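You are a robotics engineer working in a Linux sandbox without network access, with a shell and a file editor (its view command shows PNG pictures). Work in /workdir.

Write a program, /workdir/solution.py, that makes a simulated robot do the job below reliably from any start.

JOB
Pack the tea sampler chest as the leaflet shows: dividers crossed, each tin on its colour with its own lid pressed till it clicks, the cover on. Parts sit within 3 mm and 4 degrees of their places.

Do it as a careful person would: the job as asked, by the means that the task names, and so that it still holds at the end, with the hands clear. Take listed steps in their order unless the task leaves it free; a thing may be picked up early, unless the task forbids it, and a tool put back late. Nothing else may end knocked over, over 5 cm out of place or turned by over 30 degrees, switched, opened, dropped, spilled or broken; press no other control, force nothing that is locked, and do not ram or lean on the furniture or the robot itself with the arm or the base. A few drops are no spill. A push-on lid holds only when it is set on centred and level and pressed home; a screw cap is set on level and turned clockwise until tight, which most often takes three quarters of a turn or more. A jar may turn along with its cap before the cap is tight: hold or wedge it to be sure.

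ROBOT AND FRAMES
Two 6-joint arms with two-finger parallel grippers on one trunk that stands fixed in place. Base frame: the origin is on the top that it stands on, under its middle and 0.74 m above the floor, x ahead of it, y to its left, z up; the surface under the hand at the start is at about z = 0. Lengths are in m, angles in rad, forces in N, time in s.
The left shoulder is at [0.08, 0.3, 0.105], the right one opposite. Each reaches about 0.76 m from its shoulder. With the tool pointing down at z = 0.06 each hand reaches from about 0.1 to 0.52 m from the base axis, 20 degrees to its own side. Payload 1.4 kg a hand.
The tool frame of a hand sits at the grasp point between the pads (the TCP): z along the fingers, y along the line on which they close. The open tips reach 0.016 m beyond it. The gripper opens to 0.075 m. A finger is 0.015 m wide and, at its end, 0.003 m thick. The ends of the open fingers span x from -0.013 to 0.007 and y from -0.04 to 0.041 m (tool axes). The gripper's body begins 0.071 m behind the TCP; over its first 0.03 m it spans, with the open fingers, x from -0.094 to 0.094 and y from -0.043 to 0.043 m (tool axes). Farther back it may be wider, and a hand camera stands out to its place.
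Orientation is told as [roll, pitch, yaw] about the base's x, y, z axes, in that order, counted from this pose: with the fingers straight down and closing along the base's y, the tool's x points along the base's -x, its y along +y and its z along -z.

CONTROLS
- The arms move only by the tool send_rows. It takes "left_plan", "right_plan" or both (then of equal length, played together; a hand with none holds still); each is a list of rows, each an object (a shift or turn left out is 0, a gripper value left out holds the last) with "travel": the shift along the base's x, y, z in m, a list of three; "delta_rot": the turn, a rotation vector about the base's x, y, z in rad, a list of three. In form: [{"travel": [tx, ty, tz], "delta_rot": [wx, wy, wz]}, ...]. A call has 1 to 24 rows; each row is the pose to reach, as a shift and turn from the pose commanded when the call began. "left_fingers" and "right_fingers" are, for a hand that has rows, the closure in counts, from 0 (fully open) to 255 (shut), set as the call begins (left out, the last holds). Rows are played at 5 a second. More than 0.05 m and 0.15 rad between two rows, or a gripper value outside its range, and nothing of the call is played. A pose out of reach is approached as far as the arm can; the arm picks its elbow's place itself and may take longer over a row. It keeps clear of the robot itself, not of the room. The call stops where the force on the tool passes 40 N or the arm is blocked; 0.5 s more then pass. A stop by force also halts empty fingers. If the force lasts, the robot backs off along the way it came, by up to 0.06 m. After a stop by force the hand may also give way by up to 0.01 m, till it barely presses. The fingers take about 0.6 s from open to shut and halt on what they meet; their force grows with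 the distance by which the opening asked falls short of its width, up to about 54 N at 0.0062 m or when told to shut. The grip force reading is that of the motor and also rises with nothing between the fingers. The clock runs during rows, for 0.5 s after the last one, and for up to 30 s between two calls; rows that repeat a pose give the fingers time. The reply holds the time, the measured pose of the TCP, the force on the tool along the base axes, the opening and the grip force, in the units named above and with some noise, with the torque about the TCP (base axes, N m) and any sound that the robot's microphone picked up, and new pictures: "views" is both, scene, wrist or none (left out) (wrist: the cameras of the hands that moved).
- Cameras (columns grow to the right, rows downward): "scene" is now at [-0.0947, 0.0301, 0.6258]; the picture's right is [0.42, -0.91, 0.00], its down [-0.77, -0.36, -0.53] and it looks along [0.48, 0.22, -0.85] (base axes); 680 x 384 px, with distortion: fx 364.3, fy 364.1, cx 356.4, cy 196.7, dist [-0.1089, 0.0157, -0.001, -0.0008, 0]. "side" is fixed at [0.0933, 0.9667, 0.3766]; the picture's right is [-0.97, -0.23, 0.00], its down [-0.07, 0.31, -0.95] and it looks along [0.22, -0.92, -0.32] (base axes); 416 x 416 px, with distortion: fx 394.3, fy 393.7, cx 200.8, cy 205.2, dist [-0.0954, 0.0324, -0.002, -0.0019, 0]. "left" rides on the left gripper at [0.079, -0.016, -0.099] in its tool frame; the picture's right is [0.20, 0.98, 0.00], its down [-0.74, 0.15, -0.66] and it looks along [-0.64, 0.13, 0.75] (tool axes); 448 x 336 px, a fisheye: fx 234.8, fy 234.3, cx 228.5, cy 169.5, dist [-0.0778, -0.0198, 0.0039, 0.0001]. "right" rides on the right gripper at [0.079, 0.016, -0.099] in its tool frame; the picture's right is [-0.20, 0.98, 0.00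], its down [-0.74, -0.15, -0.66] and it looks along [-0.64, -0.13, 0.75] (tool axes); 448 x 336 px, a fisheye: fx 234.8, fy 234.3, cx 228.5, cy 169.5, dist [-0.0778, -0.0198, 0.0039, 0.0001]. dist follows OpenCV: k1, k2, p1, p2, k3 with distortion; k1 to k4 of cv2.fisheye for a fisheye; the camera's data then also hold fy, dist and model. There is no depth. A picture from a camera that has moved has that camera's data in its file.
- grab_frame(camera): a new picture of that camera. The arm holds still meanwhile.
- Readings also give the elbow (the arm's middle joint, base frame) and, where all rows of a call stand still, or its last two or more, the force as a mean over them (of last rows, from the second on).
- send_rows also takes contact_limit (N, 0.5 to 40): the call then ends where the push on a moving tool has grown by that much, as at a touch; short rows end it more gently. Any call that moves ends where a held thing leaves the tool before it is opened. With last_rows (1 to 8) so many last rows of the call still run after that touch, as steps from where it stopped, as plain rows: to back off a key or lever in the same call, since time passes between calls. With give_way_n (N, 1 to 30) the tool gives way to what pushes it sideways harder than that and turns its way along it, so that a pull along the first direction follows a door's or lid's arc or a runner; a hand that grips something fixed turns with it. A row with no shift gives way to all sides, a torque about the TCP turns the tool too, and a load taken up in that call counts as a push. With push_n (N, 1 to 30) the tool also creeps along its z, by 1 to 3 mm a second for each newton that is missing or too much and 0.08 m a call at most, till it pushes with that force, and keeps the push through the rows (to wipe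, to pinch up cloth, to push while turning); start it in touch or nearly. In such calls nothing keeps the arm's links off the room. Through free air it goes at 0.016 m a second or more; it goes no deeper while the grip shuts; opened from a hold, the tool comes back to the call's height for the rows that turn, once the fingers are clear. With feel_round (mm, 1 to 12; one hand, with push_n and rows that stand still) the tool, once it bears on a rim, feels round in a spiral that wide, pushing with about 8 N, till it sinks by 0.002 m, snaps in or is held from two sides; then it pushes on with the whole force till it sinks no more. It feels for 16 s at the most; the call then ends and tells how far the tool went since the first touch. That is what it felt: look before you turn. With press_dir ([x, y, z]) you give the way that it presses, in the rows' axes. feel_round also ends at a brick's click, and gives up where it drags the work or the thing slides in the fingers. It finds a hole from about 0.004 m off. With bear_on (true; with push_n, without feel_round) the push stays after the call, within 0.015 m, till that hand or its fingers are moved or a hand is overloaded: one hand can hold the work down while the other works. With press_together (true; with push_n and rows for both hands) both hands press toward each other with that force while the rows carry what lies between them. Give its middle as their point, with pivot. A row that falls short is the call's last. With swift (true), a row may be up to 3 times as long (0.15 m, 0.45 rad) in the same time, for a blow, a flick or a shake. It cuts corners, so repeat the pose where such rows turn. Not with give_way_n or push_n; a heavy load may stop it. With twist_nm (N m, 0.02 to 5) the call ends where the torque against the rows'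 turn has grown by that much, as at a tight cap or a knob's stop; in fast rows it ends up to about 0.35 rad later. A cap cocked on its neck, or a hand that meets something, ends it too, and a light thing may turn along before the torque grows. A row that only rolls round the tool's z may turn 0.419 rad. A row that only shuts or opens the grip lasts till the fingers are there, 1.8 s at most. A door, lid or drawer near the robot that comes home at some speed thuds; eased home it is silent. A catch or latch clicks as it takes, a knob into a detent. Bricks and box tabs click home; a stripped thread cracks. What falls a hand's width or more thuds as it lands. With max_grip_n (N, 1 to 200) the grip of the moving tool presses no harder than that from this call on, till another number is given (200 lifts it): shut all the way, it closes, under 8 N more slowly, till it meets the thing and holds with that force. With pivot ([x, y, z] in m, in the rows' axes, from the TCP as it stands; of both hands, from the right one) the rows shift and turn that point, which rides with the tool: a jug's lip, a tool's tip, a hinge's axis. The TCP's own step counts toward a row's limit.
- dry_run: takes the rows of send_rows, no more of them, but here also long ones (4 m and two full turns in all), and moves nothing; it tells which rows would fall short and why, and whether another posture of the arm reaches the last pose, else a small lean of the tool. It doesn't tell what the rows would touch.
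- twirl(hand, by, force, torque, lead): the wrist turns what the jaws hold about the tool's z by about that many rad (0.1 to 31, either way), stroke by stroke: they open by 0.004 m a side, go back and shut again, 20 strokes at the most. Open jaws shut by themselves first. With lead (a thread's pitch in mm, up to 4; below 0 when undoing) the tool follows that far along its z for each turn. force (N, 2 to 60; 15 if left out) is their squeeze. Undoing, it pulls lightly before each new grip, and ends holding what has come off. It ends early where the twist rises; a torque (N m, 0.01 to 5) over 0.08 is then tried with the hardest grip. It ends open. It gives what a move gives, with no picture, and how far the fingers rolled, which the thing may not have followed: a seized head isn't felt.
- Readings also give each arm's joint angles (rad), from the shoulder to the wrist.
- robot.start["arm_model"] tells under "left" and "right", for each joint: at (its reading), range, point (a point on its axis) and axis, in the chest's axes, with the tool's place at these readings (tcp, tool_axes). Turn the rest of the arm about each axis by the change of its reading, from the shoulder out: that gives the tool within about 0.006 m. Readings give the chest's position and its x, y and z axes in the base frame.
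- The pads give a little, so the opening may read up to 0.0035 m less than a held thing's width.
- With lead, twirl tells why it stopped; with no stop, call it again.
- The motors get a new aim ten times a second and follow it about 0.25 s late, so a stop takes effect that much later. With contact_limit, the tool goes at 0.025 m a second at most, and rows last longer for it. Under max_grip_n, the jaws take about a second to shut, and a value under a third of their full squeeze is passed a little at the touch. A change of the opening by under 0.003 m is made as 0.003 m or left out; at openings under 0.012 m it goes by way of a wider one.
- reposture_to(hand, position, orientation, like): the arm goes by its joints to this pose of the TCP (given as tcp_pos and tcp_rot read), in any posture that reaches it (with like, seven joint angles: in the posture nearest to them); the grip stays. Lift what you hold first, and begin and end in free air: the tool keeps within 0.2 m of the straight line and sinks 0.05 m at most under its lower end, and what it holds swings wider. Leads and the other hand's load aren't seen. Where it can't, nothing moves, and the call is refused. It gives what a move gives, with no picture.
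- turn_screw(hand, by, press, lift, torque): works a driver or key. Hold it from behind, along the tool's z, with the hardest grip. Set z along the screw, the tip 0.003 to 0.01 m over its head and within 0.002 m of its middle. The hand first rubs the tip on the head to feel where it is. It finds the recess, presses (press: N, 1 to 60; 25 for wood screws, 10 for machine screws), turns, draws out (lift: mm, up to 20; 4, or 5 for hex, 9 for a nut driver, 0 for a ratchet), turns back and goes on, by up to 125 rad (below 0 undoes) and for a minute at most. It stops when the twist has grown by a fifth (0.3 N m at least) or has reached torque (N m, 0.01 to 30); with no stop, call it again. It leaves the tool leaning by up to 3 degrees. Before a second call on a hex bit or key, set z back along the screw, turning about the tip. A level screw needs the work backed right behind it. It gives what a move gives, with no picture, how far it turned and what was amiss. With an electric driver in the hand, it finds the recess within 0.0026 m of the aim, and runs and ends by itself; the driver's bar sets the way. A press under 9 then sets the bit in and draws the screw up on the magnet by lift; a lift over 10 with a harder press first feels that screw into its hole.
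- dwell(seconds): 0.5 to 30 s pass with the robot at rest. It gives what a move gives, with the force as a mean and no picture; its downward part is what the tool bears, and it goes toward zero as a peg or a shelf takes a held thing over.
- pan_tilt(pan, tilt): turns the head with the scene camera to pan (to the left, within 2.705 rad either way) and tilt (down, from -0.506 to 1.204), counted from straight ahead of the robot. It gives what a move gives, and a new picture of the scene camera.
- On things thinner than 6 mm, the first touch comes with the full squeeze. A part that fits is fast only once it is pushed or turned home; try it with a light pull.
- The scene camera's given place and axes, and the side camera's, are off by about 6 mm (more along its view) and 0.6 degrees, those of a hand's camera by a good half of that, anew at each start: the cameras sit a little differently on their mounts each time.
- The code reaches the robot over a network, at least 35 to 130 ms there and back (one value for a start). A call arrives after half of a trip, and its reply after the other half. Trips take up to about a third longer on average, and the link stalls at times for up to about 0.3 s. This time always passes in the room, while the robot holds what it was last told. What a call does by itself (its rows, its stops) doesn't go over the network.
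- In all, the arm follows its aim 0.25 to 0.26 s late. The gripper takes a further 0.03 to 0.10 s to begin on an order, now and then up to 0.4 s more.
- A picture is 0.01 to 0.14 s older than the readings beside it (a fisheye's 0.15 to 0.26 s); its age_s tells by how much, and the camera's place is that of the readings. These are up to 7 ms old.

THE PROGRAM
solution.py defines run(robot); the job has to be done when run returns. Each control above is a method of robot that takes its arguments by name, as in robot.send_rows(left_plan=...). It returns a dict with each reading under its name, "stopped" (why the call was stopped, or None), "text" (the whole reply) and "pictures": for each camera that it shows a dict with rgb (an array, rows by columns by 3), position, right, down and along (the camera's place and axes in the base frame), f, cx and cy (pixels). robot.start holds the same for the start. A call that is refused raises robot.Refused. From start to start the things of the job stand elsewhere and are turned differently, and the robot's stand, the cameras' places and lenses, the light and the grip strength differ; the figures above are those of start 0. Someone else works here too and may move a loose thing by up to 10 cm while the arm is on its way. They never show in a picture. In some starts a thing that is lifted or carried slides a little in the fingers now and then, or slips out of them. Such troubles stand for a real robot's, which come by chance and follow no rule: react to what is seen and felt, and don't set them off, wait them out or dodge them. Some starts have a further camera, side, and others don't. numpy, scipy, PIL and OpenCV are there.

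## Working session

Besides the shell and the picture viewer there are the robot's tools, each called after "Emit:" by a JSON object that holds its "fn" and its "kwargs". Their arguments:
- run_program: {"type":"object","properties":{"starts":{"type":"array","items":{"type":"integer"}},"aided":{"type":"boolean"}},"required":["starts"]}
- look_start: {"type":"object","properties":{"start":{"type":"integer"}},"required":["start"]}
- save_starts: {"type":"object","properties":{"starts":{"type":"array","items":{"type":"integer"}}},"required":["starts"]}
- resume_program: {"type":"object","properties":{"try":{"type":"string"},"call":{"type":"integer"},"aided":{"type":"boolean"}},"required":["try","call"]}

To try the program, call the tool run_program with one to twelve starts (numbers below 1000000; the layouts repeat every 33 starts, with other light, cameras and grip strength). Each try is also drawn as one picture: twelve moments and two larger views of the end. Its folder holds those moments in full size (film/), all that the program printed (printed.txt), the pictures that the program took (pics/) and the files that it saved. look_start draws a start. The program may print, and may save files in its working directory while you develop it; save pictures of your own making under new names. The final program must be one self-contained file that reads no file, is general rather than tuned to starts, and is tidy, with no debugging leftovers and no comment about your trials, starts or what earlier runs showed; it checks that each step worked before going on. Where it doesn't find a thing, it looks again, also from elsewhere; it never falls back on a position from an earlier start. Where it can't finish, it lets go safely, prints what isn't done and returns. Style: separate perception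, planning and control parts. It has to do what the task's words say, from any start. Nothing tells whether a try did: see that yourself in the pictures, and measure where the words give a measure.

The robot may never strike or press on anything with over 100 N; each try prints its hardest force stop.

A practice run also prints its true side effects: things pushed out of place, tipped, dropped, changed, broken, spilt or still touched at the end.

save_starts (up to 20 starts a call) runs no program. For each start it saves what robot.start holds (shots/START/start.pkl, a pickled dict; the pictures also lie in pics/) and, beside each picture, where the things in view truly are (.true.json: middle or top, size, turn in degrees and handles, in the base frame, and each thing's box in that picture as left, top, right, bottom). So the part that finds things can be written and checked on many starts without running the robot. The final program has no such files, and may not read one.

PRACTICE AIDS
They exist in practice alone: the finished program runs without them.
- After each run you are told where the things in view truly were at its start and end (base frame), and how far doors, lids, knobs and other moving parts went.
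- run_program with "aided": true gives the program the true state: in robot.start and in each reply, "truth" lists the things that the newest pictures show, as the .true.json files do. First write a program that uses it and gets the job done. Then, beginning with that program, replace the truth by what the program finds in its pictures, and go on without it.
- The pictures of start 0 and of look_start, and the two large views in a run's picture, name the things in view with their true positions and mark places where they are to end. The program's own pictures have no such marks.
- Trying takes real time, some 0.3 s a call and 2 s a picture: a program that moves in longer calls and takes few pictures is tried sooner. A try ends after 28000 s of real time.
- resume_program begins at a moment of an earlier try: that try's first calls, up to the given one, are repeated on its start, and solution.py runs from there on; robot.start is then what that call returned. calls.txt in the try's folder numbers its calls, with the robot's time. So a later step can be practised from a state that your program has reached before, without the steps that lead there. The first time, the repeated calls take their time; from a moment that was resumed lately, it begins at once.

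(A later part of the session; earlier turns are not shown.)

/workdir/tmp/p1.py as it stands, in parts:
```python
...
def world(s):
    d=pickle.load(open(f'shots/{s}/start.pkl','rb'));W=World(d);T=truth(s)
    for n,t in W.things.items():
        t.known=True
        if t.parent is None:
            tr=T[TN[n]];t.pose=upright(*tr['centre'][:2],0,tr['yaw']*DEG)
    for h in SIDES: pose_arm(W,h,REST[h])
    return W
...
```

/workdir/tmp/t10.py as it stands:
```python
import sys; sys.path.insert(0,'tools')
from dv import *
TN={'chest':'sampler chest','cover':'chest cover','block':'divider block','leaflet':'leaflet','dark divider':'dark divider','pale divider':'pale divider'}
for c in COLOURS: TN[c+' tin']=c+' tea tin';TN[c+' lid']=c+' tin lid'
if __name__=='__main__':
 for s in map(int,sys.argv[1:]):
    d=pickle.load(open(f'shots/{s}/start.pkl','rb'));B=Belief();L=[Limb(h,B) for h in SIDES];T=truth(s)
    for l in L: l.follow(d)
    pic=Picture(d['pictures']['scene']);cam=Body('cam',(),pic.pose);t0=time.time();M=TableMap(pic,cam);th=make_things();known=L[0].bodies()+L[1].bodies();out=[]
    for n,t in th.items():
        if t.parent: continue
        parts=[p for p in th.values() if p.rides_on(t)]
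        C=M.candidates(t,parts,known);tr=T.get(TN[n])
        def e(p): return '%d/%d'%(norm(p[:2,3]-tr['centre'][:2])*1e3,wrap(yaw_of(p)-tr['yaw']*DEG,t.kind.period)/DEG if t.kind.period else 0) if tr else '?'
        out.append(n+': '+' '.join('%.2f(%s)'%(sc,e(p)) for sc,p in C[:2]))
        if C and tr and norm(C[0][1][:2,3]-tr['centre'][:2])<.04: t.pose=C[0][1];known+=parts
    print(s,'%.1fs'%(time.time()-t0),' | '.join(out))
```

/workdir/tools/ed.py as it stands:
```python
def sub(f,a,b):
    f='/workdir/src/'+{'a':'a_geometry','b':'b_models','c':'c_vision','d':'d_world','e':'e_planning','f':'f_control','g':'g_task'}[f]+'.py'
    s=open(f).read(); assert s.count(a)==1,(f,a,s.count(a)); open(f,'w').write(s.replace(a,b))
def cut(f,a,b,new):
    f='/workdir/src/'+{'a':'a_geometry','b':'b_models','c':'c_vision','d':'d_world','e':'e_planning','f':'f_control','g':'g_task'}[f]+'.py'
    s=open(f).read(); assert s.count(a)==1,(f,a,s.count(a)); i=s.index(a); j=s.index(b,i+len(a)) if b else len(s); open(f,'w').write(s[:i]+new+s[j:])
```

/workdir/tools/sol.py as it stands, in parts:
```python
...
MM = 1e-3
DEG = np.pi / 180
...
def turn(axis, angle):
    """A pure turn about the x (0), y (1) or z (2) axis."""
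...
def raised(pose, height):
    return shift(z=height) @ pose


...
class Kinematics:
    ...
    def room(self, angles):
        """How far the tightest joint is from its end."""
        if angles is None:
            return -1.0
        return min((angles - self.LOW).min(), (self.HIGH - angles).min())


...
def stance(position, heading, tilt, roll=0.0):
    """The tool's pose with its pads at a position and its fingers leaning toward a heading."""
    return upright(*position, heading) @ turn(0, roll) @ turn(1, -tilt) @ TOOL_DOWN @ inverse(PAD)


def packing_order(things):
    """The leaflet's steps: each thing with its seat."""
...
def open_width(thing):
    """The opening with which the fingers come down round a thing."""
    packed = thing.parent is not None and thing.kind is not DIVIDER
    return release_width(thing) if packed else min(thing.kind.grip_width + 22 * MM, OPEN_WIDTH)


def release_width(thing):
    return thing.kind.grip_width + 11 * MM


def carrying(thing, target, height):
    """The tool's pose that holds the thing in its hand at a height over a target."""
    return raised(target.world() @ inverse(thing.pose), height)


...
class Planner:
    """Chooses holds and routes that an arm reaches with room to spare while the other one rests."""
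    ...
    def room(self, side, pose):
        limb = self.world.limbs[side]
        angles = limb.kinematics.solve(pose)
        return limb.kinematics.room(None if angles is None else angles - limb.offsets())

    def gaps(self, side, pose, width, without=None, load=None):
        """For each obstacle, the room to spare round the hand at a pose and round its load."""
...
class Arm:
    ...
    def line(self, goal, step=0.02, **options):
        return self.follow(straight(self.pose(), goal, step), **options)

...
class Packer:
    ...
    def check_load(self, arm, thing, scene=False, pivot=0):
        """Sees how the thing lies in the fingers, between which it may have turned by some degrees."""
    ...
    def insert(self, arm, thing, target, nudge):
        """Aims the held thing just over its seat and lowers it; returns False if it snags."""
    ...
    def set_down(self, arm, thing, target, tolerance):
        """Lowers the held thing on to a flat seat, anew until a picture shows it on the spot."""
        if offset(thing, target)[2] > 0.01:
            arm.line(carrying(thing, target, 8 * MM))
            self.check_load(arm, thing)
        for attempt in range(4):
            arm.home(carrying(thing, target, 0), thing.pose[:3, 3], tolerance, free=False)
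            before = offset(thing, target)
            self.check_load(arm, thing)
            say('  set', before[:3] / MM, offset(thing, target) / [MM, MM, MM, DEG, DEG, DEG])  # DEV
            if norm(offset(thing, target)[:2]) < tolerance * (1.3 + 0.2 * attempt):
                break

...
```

```bash
cd /workdir && grep -v ' home \| look \|lower' runs/034_start46/notes.txt | cut -c1-170 | head -60
```

```text
[3/1]   survey []
[3/1] blue tin right 55 4.8 spot [-0.  0. 27.] 90 0
[6/3]       truth bt [ 1.1 -0.8  0. ] yaw 0 tilt 90/90
[9/4]       truth bt [ 0.9 -0.9  0. ] yaw 0 tilt 90/90
[11/5]       truth bt [ 1.1 -0.9  0. ] yaw 0 tilt 90/90
[11/5]   grip miss [ 0.5  0.4 -0.7  0.2  0.5 -0.2]
[13/5]       TEXT stopped in row 5 (right hand): the held thing left the tool; the commanded pose is now the measured one
[13/5] SETBACK The blue tin stopped in row 5 (right hand): the held thing left the tool; the commanded pose is now the measured one
[18/6]   survey []
[18/6] blue tin right 45 6.9 spot [ 0.  0. 27.] 90 0
[21/8]       truth bt [ 0.1 -0.3  0. ] yaw 0 tilt 90/90
[24/9]       truth bt [-0.2 -0.3  0. ] yaw 0 tilt 90/90
[26/10]       truth bt [-0.1 -0.3  0. ] yaw 0 tilt 90/90
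[26/10]   grip miss [ 0.7 -0.7 -0.3 -0.2 -0.2  0.1]
[29/11]       truth bt [-0.5 -0.7  0.2] yaw 0 tilt 90/90
[33/13]       truth bt [ 0.1 -1.4 -1.2] yaw 0 tilt 1/2
[36/14]       truth bt [ 0.2 -0.9 -1.3] yaw 0 tilt 1/1
[37/15]       truth bt [ 0.3 -0.8 -1.4] yaw 0 tilt 1/1
[37/15]   set [ 0.1 -0.4  4.7] [ 0.1 -0.6  4.6 -1.1 -0.1 -0. ]
[37/15]   down [ 0.1 -0.6  4.6 -1.1 -0.1 -0. ]
[41/16]   left [ 0.2 -2.2  0.   0.   0.   0. ] False
[41/16] blue tin left 10 3.4 seat [ 0.  0. 42.] 0 0
[53/20]   grip miss [ 0.2 -0.3  1.7 -0.2 -0.1  0. ]
[56/21]       truth bt [ 0.3 -2.   0.3] yaw 0 tilt 0/0
[59/23]       truth bt [ 0.4 -0.7 -0. ] yaw 0 tilt 0/1
[62/24]       truth bt [ 0.  -0.9  0.5] yaw 0 tilt 0/0
[64/25]       truth bt [-0.1 -0.9 -0.1] yaw 0 tilt 0/1
[64/25]   aim [ 0.5 -0.1 36. ] [-0.2  0.1 33.9 -0.1  0.3 -0.1]
[72/26]       truth bt [ 0.2 -0.6 -0.1] yaw 0 tilt 0/1
[72/26]   set [-0.9  0.4  0.1] [-0.9  0.4 -0.1 -0.1  0.4 -0.2]
[80/27]       truth bt [-0.4 -0.4 -0.2] yaw 0 tilt 0/1
[80/27]   set [ 0.5  0.7 -0.3] [ 0.6  0.5 -0.2 -0.3  0.3 -0.2]
[80/27]   down [ 0.6  0.5 -0.2 -0.3  0.3 -0.2]
[84/28]   left [0.1 0.6 0.  0.  0.  0. ] False
```

View /workdir/runs/034_start46/film.png

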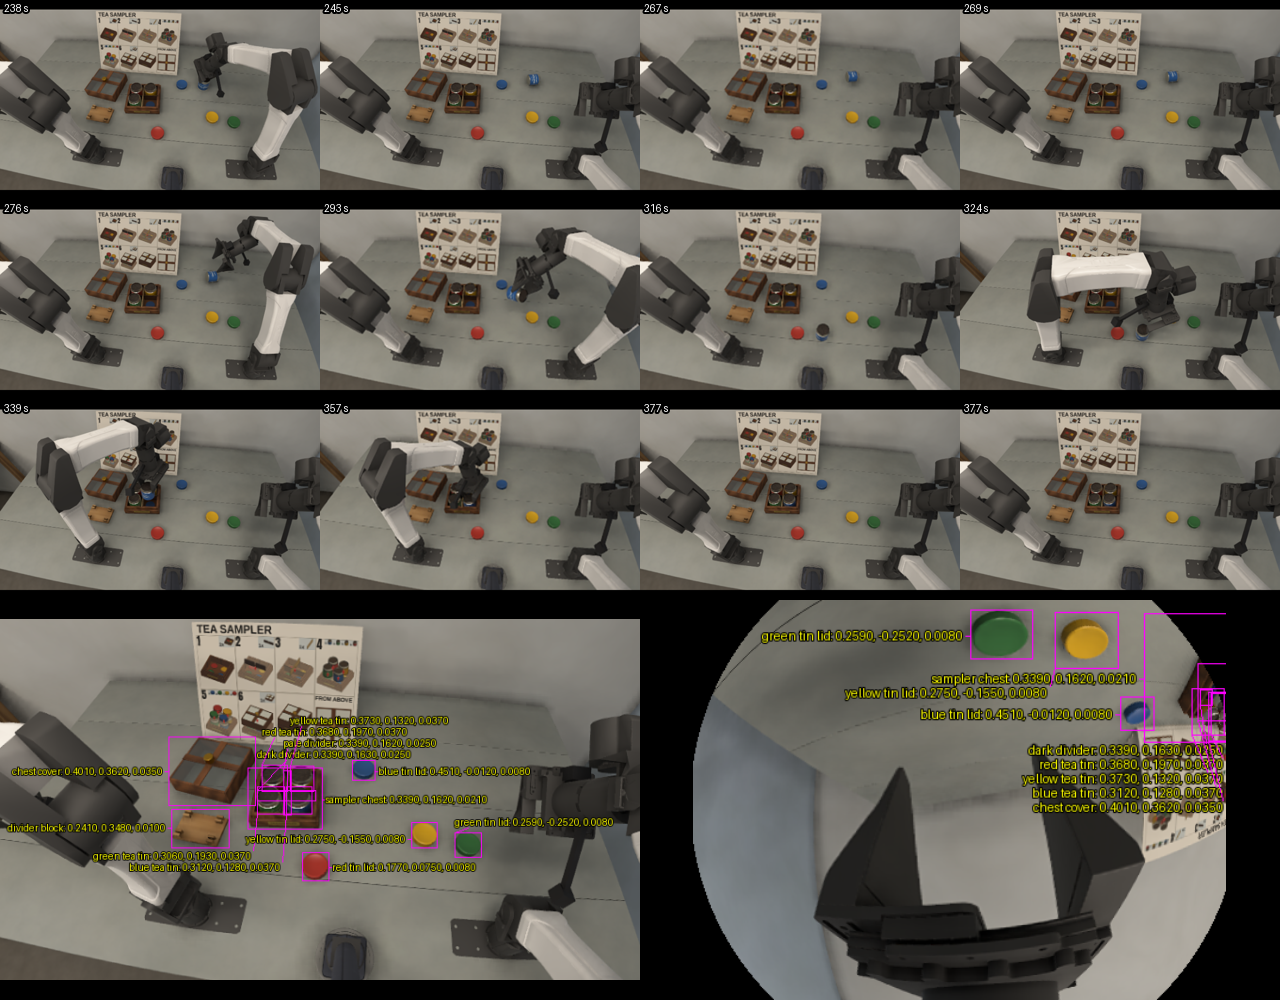

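```bash
cd /workdir && cat > tmp/x10.py <<'E'
import sys; sys.path.insert(0,'tools')
from ed import *
sub('g','''            arm.line(carrying(thing, target, 8 * MM))
            self.check_load(arm, thing)
''','''            arm.line(carrying(thing, target, 8 * MM))
            self.check_load(arm, thing)
            arm.line(carrying(thing, target, 0), 3 * MM, free=False)
''')
E
python3 tmp/x10.py; cat > tmp/p8.py <<'E'
from p1 import *
W=world(20);P=Planner(W);steps=packing_order(W.things)
o,seat=steps[0];o.parent,o.pose=seat.parent,seat.pose
t,seat=steps[1];side='left';K=W.limbs[side].kinematics
for tilt in (40,45,50,55,60):
  for slide in (-.018,-.028,-.037,-.045,-.056):
    hold=stance((slide,0,.02+.006*np.sin(tilt*DEG)),0,tilt*DEG);out=[]
    for pose,w in ((t.world(),open_width(t)),(seat.world(),release_width(t))):
      for a in (0,np.pi):
        low=pose@turn(2,a)@hold
        rs=[P.room(side,raised(low,h)) for h in (0,.02,.047)]
        if rs[0]>0: out.append('room %s gap %.1f'%(np.round(rs,2),P.gaps(side,low,w,t).min()/MM))
      out.append('|')
    print(tilt,slide,*out)
E
python3 tmp/p8.py
```

```text
40 -0.018 | room [0.89 0.84 0.75] gap 10.2 |
40 -0.028 | room [0.94 0.89 0.8 ] gap 10.1 |
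40 -0.037 | room [0.98 0.93 0.85] gap 5.6 |
40 -0.045 | room [1.02 0.96 0.86] gap 1.0 |
40 -0.056 | room [1.04 0.97 0.87] gap -2.6 |
45 -0.018 | room [1.02 0.97 0.89] gap 10.8 |
45 -0.028 | room [1.06 1.02 0.94] gap 8.4 |
45 -0.037 | room [1.05 1.05 0.98] gap 4.4 |
45 -0.045 room [ 0.04 -1.   -1.  ] gap -6.6 | room [1.04 1.04 1.  ] gap 0.1 |
45 -0.056 room [ 0.24  0.12 -1.  ] gap -5.1 | room [1.03 1.03 1.01] gap -2.3 |
50 -0.018 | room [1.01 1.01 1.01] gap 11.0 |
50 -0.028 room [ 0.15  0.02 -1.  ] gap -11.9 | room [1. 1. 1.] gap 7.0 |
50 -0.037 room [ 0.29  0.2  -0.01] gap -11.6 | room [0.99 0.99 0.99] gap 3.3 |
50 -0.045 room [0.38 0.31 0.16] gap -11.9 | room [0.98 0.98 0.98] gap -0.7 |
50 -0.056 room [0.49 0.43 0.31] gap -11.8 | room [0.97 0.97 0.97] gap -2.2 |
55 -0.018 room [0.32 0.25 0.09] gap -11.4 | room [0.95 0.95 0.95] gap 7.5 |
55 -0.028 room [0.43 0.37 0.26] gap -11.7 | room [0.94 0.94 0.94] gap 5.8 |
55 -0.037 room [0.52 0.46 0.37] gap -11.9 | room [0.93 0.93 0.93] gap 1.9 |
55 -0.045 room [0.59 0.54 0.45] gap -11.9 | room [0.92 0.92 0.92] gap -1.3 |
55 -0.056 room [0.68 0.63 0.55] gap -11.9 | room [0.91 0.91 0.91] gap -2.1 |
60 -0.018 room [0.53 0.48 0.4 ] gap -11.7 | room [0.9 0.9 0.9] gap -5.9 |
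60 -0.028 room [0.62 0.57 0.5 ] gap -11.5 | room [0.89 0.89 0.89] gap -5.9 |
60 -0.037 room [0.69 0.65 0.58] gap -11.8 | room [0.88 0.88 0.88] gap -5.9 |
60 -0.045 room [0.75 0.71 0.64] gap -11.5 | room [0.87 0.87 0.87] gap -5.9 |
60 -0.056 room [0.82 0.79 0.72] gap -11.0 | room [0.85 0.85 0.85] gap -5.9 |
```

```bash
cd /workdir; ls; wc -l src/*; ls runs | tail -20
```

```text
pics
runs
shots
solution.py
src
start0
tmp
tools
  247 src/a_geometry.py
  234 src/b_models.py
  387 src/c_vision.py
  255 src/d_world.py
  300 src/e_planning.py
  134 src/f_control.py
  342 src/g_task.py
 1899 total
026_start74
027_start40
027_start49
027_start52
027_start53
027_start54
027_start56
027_start57
027_start58
027_start59
027_start60
027_start62
027_start74
028_start49
029_start49
030_start40
031_start74
032_start46
033_start40
034_start46
```

```bash
cd /workdir; cat src/a_geometry.py src/b_models.py
```

```text
"""Packs the tea sampler chest: dividers, tins, lids and cover, in the leaflet's order.

The file has five parts: geometry, the models of the robot and the things, perception,
planning and control.  Lengths are in metres, angles in radians, poses are 4 x 4 matrices.
"""
import contextlib
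import itertools
from dataclasses import dataclass, field

import cv2
import numpy as np
from scipy.linalg import block_diag
from scipy.ndimage import gaussian_filter1d, maximum_filter1d, uniform_filter1d
from scipy.spatial import ConvexHull
from scipy.spatial.transform import Rotation

# ======================================================================================
# Geometry
# ======================================================================================

MM = 1e-3
DEG = np.pi / 180


def rigid(rotation=None, position=(0, 0, 0)):
    pose = np.eye(4)
    if rotation is not None:
        pose[:3, :3] = rotation
    pose[:3, 3] = position
    return pose


def shift(x=0.0, y=0.0, z=0.0):
    return rigid(None, (x, y, z))


def turn(axis, angle):
    """A pure turn about the x (0), y (1) or z (2) axis."""
    pose = np.eye(4)
    i, j = (axis + 1) % 3, (axis + 2) % 3
    pose[i, i] = pose[j, j] = np.cos(angle)
    pose[j, i] = np.sin(angle)
    pose[i, j] = -pose[j, i]
    return pose


def upright(x, y, z=0.0, yaw=0.0):
    return shift(x, y, z) @ turn(2, yaw)


def raised(pose, height):
    return shift(z=height) @ pose


def inverse(pose):
    return rigid(pose[:3, :3].T, -pose[:3, :3].T @ pose[:3, 3])


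def carry(pose, points):
    return np.asarray(points) @ pose[:3, :3].T + pose[:3, 3]


def rotvec(rotation):
    return Rotation.from_matrix(rotation[:3, :3]).as_rotvec()


def from_twist(twist):
    return rigid(Rotation.from_rotvec(twist[3:]).as_matrix(), twist[:3])


def to_twist(pose):
    return np.r_[pose[:3, 3], rotvec(pose)]


def difference(goal, pose):
    """Shift and turn, along the parent's axes, that bring pose to goal."""
    return np.r_[goal[:3, 3] - pose[:3, 3], rotvec(goal[:3, :3] @ pose[:3, :3].T)]


def displaced(pose, step):
    """The pose after a shift and a turn along the parent's axes."""
    return rigid(Rotation.from_rotvec(step[3:]).as_matrix() @ pose[:3, :3], pose[:3, 3] + step[:3])


def yaw_of(pose):
    return np.arctan2(pose[1, 0], pose[0, 0])


def lean_of(pose):
    return np.arccos(np.clip(pose[2, 2], -1, 1))


def on_its_side(pose):
    return pose[2, 2] < 0.7


def wrap(angle, period=2 * np.pi):
    return (angle + period / 2) % period - period / 2


def norm(vectors):
    return np.linalg.norm(vectors, axis=-1)


def unit(vectors):
    return vectors / (norm(vectors)[..., None] + 1e-12)


class Hull:
    """A convex solid, given by its corners."""

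    def __init__(self, corners, material, edged=True):
        self.corners = np.array(corners, float)
        self.material, self.ends, self.edged = material, material, edged
        self.planes = np.unique(ConvexHull(self.corners).equations.round(7), axis=0)
        self.samples = self._edge_samples()
        self.wire = self.samples[:, :3]

    def _edge_samples(self):
        on_face = np.abs(self.corners @ self.planes[:, :3].T + self.planes[:, 3]) < 1e-6
        rows = []
        for i, j in itertools.combinations(range(len(self.corners)), 2):
            faces = np.flatnonzero(on_face[i] & on_face[j])
            if len(faces) >= 2:
                a, b = self.corners[i], self.corners[j]
                count = max(2, int(norm(b - a) / (2.5 * MM)))
                rows += [np.r_[a + (b - a) * (k + 0.5) / count, unit(b - a), faces[:2]]
                         for k in range(count)]
        return np.array(rows)

    def edges(self, eye):
        """Points and tangents on the edges that face the eye."""
        if not self.edged:
            return np.zeros((0, 3)), np.zeros((0, 3))
        facing = self.planes[:, :3] @ eye + self.planes[:, 3] > 0
        front = facing[self.samples[:, 6:].astype(int)].any(1)
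        return self.samples[front, :3], self.samples[front, 3:6]

    def hit(self, eye, rays):
        """Distance along each ray (inf for a miss) and the surface normal there."""
        rate = rays @ self.planes[:, :3].T
        rate[np.abs(rate) < 1e-9] = 1e-9
        reach = -(self.planes[:, :3] @ eye + self.planes[:, 3]) / rate
        entering = np.where(rate < 0, reach, -np.inf)
        face = entering.argmax(1)
        near = entering[np.arange(len(rays)), face]
        far = np.where(rate > 0, reach, np.inf).min(1)
        return np.where((near < far) & (near > 0), near, np.inf), self.planes[face, :3]

    def gap(self, points):
        """Signed distance of points from the solid (a lower bound near corners)."""
        return (points @ self.planes[:, :3].T + self.planes[:, 3]).max(1)


def box(x, y, z, material, edged=True):
    """A box from three (low, high) spans in millimetres."""
    return Hull(np.array(list(itertools.product(x, y, z))) * MM, material, edged)


class Drum:
    """An upright cylinder; the sizes are given in millimetres."""

    def __init__(self, radius, z, material, ends=None, at=(0, 0), edged=True):
        self.radius, self.low, self.high = radius * MM, z[0] * MM, z[1] * MM
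        self.centre = np.array(at) * MM
        self.material, self.ends, self.edged = material, ends or material, edged
        angles = np.linspace(0, 2 * np.pi, max(24, int(self.radius * 2800)), endpoint=False)
        self.radial = np.c_[np.cos(angles), np.sin(angles), 0 * angles]
        self.wire = np.vstack([self.radial * self.radius + [*self.centre, height] for height in (self.low, self.high)])

    def edges(self, eye):
        if not self.edged:
            return np.zeros((0, 3)), np.zeros((0, 3))
        ring = self.radial * self.radius + [*self.centre, 0]
        tangents = np.cross([0, 0, 1], self.radial)
        near, far = (self.high, self.low) if eye[2] > self.low else (self.low, self.high)
        points, directions = [ring + [0, 0, near]], [tangents]
        towards = eye[:2] - self.centre
        if self.high - self.low > MM and norm(towards) > self.radius:
            front = self.radial[:, :2] @ towards > self.radius
            points.append(ring[front] + [0, 0, far])
            directions.append(tangents[front])
            heights = np.arange(self.low + 1.5 * MM, self.high - MM, 2.5 * MM)
            for side in (-1, 1):
                angle = np.arctan2(towards[1], towards[0]) + side * np.arccos(self.radius / norm(towards))
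                foot = self.centre + self.radius * np.array([np.cos(angle), np.sin(angle)])
                points.append(np.c_[np.tile(foot, (len(heights), 1)), heights])
                directions.append(np.tile([0.0, 0.0, 1.0], (len(heights), 1)))
        return np.vstack(points), np.vstack(directions)

    def hit(self, eye, rays):
        offset = eye[:2] - self.centre
        a = (rays[:, :2] ** 2).sum(1) + 1e-12
        b = rays[:, :2] @ offset
        disc = b * b - a * (offset @ offset - self.radius ** 2)
        root = np.sqrt(np.maximum(disc, 0))
        rise = np.where(np.abs(rays[:, 2]) < 1e-9, 1e-9, rays[:, 2])
        caps = np.sort(np.c_[(self.low - eye[2]) / rise, (self.high - eye[2]) / rise], 1)
        wall = (-b - root) / a
        near, far = np.maximum(wall, caps[:, 0]), np.minimum((-b + root) / a, caps[:, 1])
        radial = np.c_[(offset + rays[:, :2] * wall[:, None]) / self.radius, 0 * a]
        normals = np.where((wall > caps[:, 0])[:, None], radial, np.c_[0 * a, 0 * a, -np.sign(rise)])
        return np.where((disc > 0) & (near < far) & (near > 0), near, np.inf), normals

    def gap(self, points):
        side = norm(points[:, :2] - self.centre) - self.radius
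        cap = np.maximum(self.low - points[:, 2], points[:, 2] - self.high)
        return np.where((side > 0) & (cap > 0), np.hypot(side, cap), np.maximum(side, cap))


class Body:
    """Solids that move together; its pose is counted from its parent, or from the base."""

    def __init__(self, name, solids=(), pose=None, parent=None):
        self.name, self.solids, self.parent = name, list(solids), parent
        self.pose = np.eye(4) if pose is None else pose
        wire = np.vstack([solid.wire for solid in solids]) if solids else np.zeros((1, 3))
        self.middle = (wire.min(0) + wire.max(0)) / 2
        self.size = norm(wire - self.middle).max() + MM
        self.points = wire[::1 + int(self.size / 0.04)]

    def world(self):
        return self.pose if self.parent is None else self.parent.world() @ self.pose

    def rides_on(self, other):
        return self is other or (self.parent is not None and self.parent.rides_on(other))

    def attach(self, parent):
        """Changes the parent and keeps the place."""
        world = self.world()
        self.parent = parent
        self.pose = world if parent is None else inverse(parent.world()) @ world

    def lowest(self, pose=None):
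        """The height of the body's lowest point, where it stands or at another pose."""
        return carry(self.world() if pose is None else pose, self.points)[:, 2].min()

    def gap(self, points, pose=None):
        """Signed distance of points from the body, where it stands or at another pose."""
        local = carry(inverse(self.world() if pose is None else pose), points)
        gaps = norm(local - self.middle) - self.size
        near = gaps < 0.04
        if near.any():
            gaps[near] = np.min([solid.gap(local[near]) for solid in self.solids], axis=0)
        return gaps


# ======================================================================================
# Models: the arms, the hands and the things
# ======================================================================================

SIDES = {"left": 1, "right": -1}
TOOL_DOWN = rigid(np.diag([-1.0, 1.0, -1.0]))
OPEN_WIDTH = 0.075
PAD = shift(1.5 * MM, 0, 13 * MM)
REST = {"left": (1.3, -0.15, 0.1, -0.45, 0, 0), "right": (0, -0.75, 0.55, -0.35, 0, 0)}


class Kinematics:
    """One arm. Its angles are: swing, shoulder, elbow, wrist pitch, wrist roll, tool turn;
    all are zero with the upper arm upright, the forearm ahead and the tool down."""

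    UPPER, FORE, DROP = 0.264, np.array([0.245, 0.0, 0.06]), 0.074
    SHOULDER, TOOL = np.array([0.02, 0.0, 0.105]), np.array([0.044, 0.0, 0.1663])
    AXES = (2, 1, 1, 1, 0, 2)
    LOW = np.array([-2.5, -1.536, -1.1, -3.107, -1.536, -2.059])
    HIGH = np.array([2.5, 2.059, 1.483, -0.035, 1.536, 2.059])
    FLANGE = TOOL_DOWN @ shift(*TOOL)
    LINKS = [shift(*step) for step in ((0, 0, 0), SHOULDER, (0, 0, UPPER), FORE, (0, 0, -DROP), (0, 0, 0))]

    def __init__(self, side):
        self.root = Body("foot", foot_solids(), shift(0.06, 0.3 * SIDES[side]))

    @property
    def base(self):
        return self.root.pose[:3, 3]

    def frames(self, angles):
        """The frames after each joint, then the tool's."""
        frames, pose = [], self.root.pose
        for link, axis, angle in zip(self.LINKS, self.AXES, angles):
            pose = pose @ link @ turn(axis, angle)
            frames.append(pose)
        return frames + [pose @ self.FLANGE]

    def forward(self, angles):
        return self.frames(angles)[-1]

    def jacobian(self, angles):
        """Shift and turn of the tool, along the base's axes, for each joint."""
        frames = self.frames(angles)
        axes = np.array([frame[:3, axis] for frame, axis in zip(frames, self.AXES)])
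        levers = frames[-1][:3, 3] - np.array([frame[:3, 3] for frame in frames[:-1]])
        return np.c_[np.cross(axes, levers), axes].T

    def solve(self, pose):
        """The angles for a tool pose, or None where the arm is too short."""
        wrist = pose[:3, 3] - pose[:3, :3] @ self.TOOL - self.base
        swing = np.arctan2(wrist[1], wrist[0])
        back = turn(2, -swing)[:3, :3]
        hand = back @ pose[:3, :3] @ TOOL_DOWN[:3, :3]
        pitch = np.arctan2(hand[0, 2], hand[2, 2])
        roll = -np.arcsin(np.clip(hand[1, 2], -1, 1))
        spin = np.arctan2(hand[1, 0], hand[1, 1])
        x, _, z = back @ wrist + self.DROP * np.array([np.sin(pitch), 0, np.cos(pitch)]) - self.SHOULDER
        span, fore = np.hypot(x, z), norm(self.FORE)
        if not 0.05 < span < self.UPPER + fore - 0.002:
            return None
        shoulder = np.arctan2(x, z) - np.arccos((span ** 2 + self.UPPER ** 2 - fore ** 2) / (2 * span * self.UPPER))
        forearm = np.arctan2(self.FORE[2], self.FORE[0]) - np.arctan2(
            z - self.UPPER * np.cos(shoulder), x - self.UPPER * np.sin(shoulder))
        return np.array([swing, shoulder, forearm - shoulder, pitch - forearm, roll, spin])

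    def room(self, angles):
        """How far the tightest joint is from its end."""
        if angles is None:
            return -1.0
        return min((angles - self.LOW).min(), (self.HIGH - angles).min())


# A finger in the tool's frame, in millimetres: z, back x, front x, inner y, outer y.
FINGER = np.array([[15.5, -4.0, 7.0, 0.07, 3.5],
                   [-0.4, -18.0, 5.4, 0.13, 5.2],
                   [-48.6, -64.0, 6.9, 3.7, 23.1],
                   [-71.0, -70.0, 6.9, 3.7, 23.2]])


def finger_solids(sign):
    def corners(row):
        z, back, front, inner, outer = row
        return [(x, sign * y, z) for x in (back, front) for y in (inner, outer)]
    return [Hull(np.array(corners(a) + corners(b)) * MM, "finger") for a, b in zip(FINGER, FINGER[1:])]


def palm_solids(mount):
    """The gripper's rail, its motor, and the camera on its stalk."""
    def block(x, y, z):
        return np.array(list(itertools.product(x, y, z))) * MM
    camera = carry(mount, block((-14, 14), (-14, 14), (-28, -1)))
    stalk = np.vstack([block((-10,), (-10, 10), (-135, -112)), carry(mount, block((-9, 9), (-9, 9), (-22, -6)))])
    return [box((-80, 12), (-62, 62), (-105, -66), "hidden", edged=False),
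            box((-80, -5), (-35, 35), (-185, -105), "hidden", edged=False),
            Hull(camera, "hidden", edged=False), Hull(stalk, "hidden", edged=False)]


def link_solids():
    """Rough boxes round the links that follow each joint."""
    spans = [[((-38, 52), (-40, 40), (0, 135))],
             [((-30, 30), (-34, 34), (-20, 220)), ((-36, 36), (-44, 44), (220, 300))],
             [((-30, 70), (-42, 42), (-5, 90)), ((70, 275), (-32, 32), (30, 90))],
             [((-35, 75), (-35, 35), (-105, 30))], [], []]
    return [[box(*span, "hidden", edged=False) for span in link] for link in spans]


def camera_mount(side):
    right, along = np.array([0.2035 * SIDES[side], 0.9791, 0]), np.array([-0.643, 0.1336 * SIDES[side], 0.7541])
    axes = Rotation.from_matrix(np.array([right, np.cross(along, right), along]).T).as_matrix()
    return rigid(axes, (0.0793, -0.016 * SIDES[side], -0.0993))


def mast_solids():
    """The foot of the head's pole, and the pole, which leans back."""
    pole = [(x + back, y, z) for x in (-22, 22) for y in (-22, 22) for back, z in ((0, 150), (-50, 420))]
    return [Drum(46, (0, 65), "hidden", edged=False), Drum(32, (65, 150), "hidden", edged=False),
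            Hull(np.array(pole) * MM, "hidden", edged=False)]


def foot_solids():
    """A wedge round an arm's mounting plate and first motor."""
    corners = [(x, sign * y, z) for x in (-40, 40) for sign in (-1, 1) for y, z in ((105, 0), (105, 8), (36, 62))]
    return [Hull(np.array(corners) * MM, "hidden", edged=False)]


COLOURS = ("red", "yellow", "green", "blue")
FLOOR, LEDGE, RIM = 8 * MM, 29.5 * MM, 42 * MM
SPOTS = {"red": (-32.75, 30.75), "yellow": (32.75, 30.75), "green": (-32.75, -30.75), "blue": (32.75, -30.75)}
DIVIDER_LENGTH = {"dark": 134 * MM, "pale": 126 * MM}
DIVIDER_HEIGHT = 33 * MM
TIN_HEIGHT, LID_HEIGHT = 58 * MM, 15 * MM
# A lid's rim over its tin's foot when it is pressed home, and how much higher it lies before.
LID_SEAT, LID_PROUD = 47.6 * MM, 1.1 * MM


def frame_solids(inner, outer, z, material):
    """Four walls round a rectangle, from its inner and outer half sizes."""
    (a, b), (c, d) = inner, outer
    return [box((-c, c), (b, d), z, material), box((-c, c), (-d, -b), z, material),
            box((a, c), (-b, b), z, material), box((-c, -a), (-b, b), z, material)]


def chest_solids():
    return (frame_solids((64.1, 60.1), (72, 68), (8, 41.5), "wood")
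            + frame_solids((72, 68), (78, 74), (0.8, 29), "wood")
            + [box((-72, 72), (-68, 68), (0.8, 8), "floor", edged=False)]
            + [Drum(21, (8, 8.3), colour, at=SPOTS[colour]) for colour in COLOURS])


def cover_solids():
    return (frame_solids((73.2, 69.2), (77.7, 73.7), (0.3, 45.9), "wood")
            + [box((-73.2, 73.2), (-69.2, 69.2), (44, 45.8), "glass", edged=False),
               box((-77, 77), (-9, 9), (45.8, 48.7), "wood"), box((-9, 9), (-73, 73), (45.8, 48.7), "wood"),
               Drum(5, (48.7, 56), "brass", edged=False), Drum(11.8, (56.2, 68.2), "brass")])


def tin_solids(colour):
    return [Drum(27.1, (0.6, 45.8), colour + " label", ends="steel"), Drum(25.5, (45.8, 57.2), "steel", edged=False),
            Drum(23.25, (57.9, 58.0), "tea")]


def lid_solids(colour):
    return [Drum(27.5, (0.0, 12.0), colour), Drum(26.0, (12.0, 15.0), colour)]


def divider_solids(shade):
    half = DIVIDER_LENGTH[shade] / MM / 2 - 0.35
    return [box((-half, half), (-1.55, 1.55), (0.5, 32.6), shade)]


def block_solids():
    lugs = [box((x - 8, x + 8), (y + side * 2, y + side * 7), (8, 20), "block")
            for x in (-42, 42) for y in (-26, 26) for side in (-1, 1)]
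    return [box((-54.4, 54.4), (-35.7, 35.7), (0.2, 8), "block")] + lugs


def leaflet_solids():
    """Eight pictures on a board that leans back on a stand; it faces its own -y."""
    def plate(x, up, thickness, material, edged):
        corners = np.array(list(itertools.product(x, thickness, up))) * MM
        return Hull(carry(shift(0, -0.095) @ turn(0, -28 * DEG), corners), material, edged)
    panels = [plate((x - 36, x + 36), (up - 24, up + 24), (-0.5, 0), "print", False)
              for x in (-155, -52, 52, 155) for up in (60, 182)]
    stand = [(x, y, z) for x in (-195, 195) for y, z in ((-90, 0), (90, 0), (0, 170))]
    return panels + [plate((-210, 210), (0, 300), (0, 2), "paper", True),
                     Hull(np.array(stand) * MM, "hidden", edged=False)]


# A tin that has fallen may come to rest on its side.
LYING = shift(z=27 * MM) @ turn(1, np.pi / 2) @ shift(z=-TIN_HEIGHT / 2)


@dataclass(frozen=True)
class Kind:
    """What the things of one kind share."""
    period: float               # the turn after which they look the same; 0 if they are round
    height: float
    grip_depth: float = 0.0     # how far below the top the pads hold them
    grip_width: float = 0.0
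    entry: float = 0.0          # how far above its seat a thing begins to need exact aim
    play: float = 0.0           # how exact that aim has to be
    plain: float = 0.58         # the share of its edges that a picture has to show


LEAFLET, CHEST, BLOCK = Kind(2 * np.pi, 0.265), Kind(2 * np.pi, RIM), Kind(2 * np.pi, 0.02)
DIVIDER = Kind(np.pi, DIVIDER_HEIGHT, 13 * MM, 3 * MM, RIM - FLOOR, 0.5 * MM, 0.48)
TIN = Kind(0.0, TIN_HEIGHT, 16 * MM, 54 * MM, RIM - FLOOR, 1.0 * MM)
LID = Kind(0.0, LID_HEIGHT, 8.5 * MM, 55 * MM, TIN_HEIGHT - LID_SEAT, 0.6 * MM)
COVER = Kind(np.pi, 69 * MM, 9 * MM, 24 * MM, RIM - LEDGE, 0.6 * MM)


class Thing(Body):
    def __init__(self, name, kind, solids, pose=None, parent=None):
        super().__init__(name, solids, pose, parent)
        self.kind = kind
        self.known = self.lost = self.fallen = self.clicked = False

    def postures(self):
        """The ways in which it may rest on the table, each with the turn after which it looks the same."""
        return [(np.eye(4), self.kind.period)] + [(LYING, 2 * np.pi)] * (self.fallen and self.kind is TIN)


def make_things():
    """All things by name, in the order in which they are looked for."""
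    things = [Thing("chest", CHEST, chest_solids()), Thing("cover", COVER, cover_solids()),
              Thing("block", BLOCK, block_solids()), Thing("leaflet", LEAFLET, leaflet_solids())]
    things += [Thing(shade + " divider", DIVIDER, divider_solids(shade), shift(0, y, FLOOR), things[2])
               for shade, y in (("dark", -0.026), ("pale", 0.026))]
    things += [Thing(colour + " tin", TIN, tin_solids(colour)) for colour in COLOURS]
    things += [Thing(colour + " lid", LID, lid_solids(colour)) for colour in COLOURS]
    return {thing.name: thing for thing in things}
```

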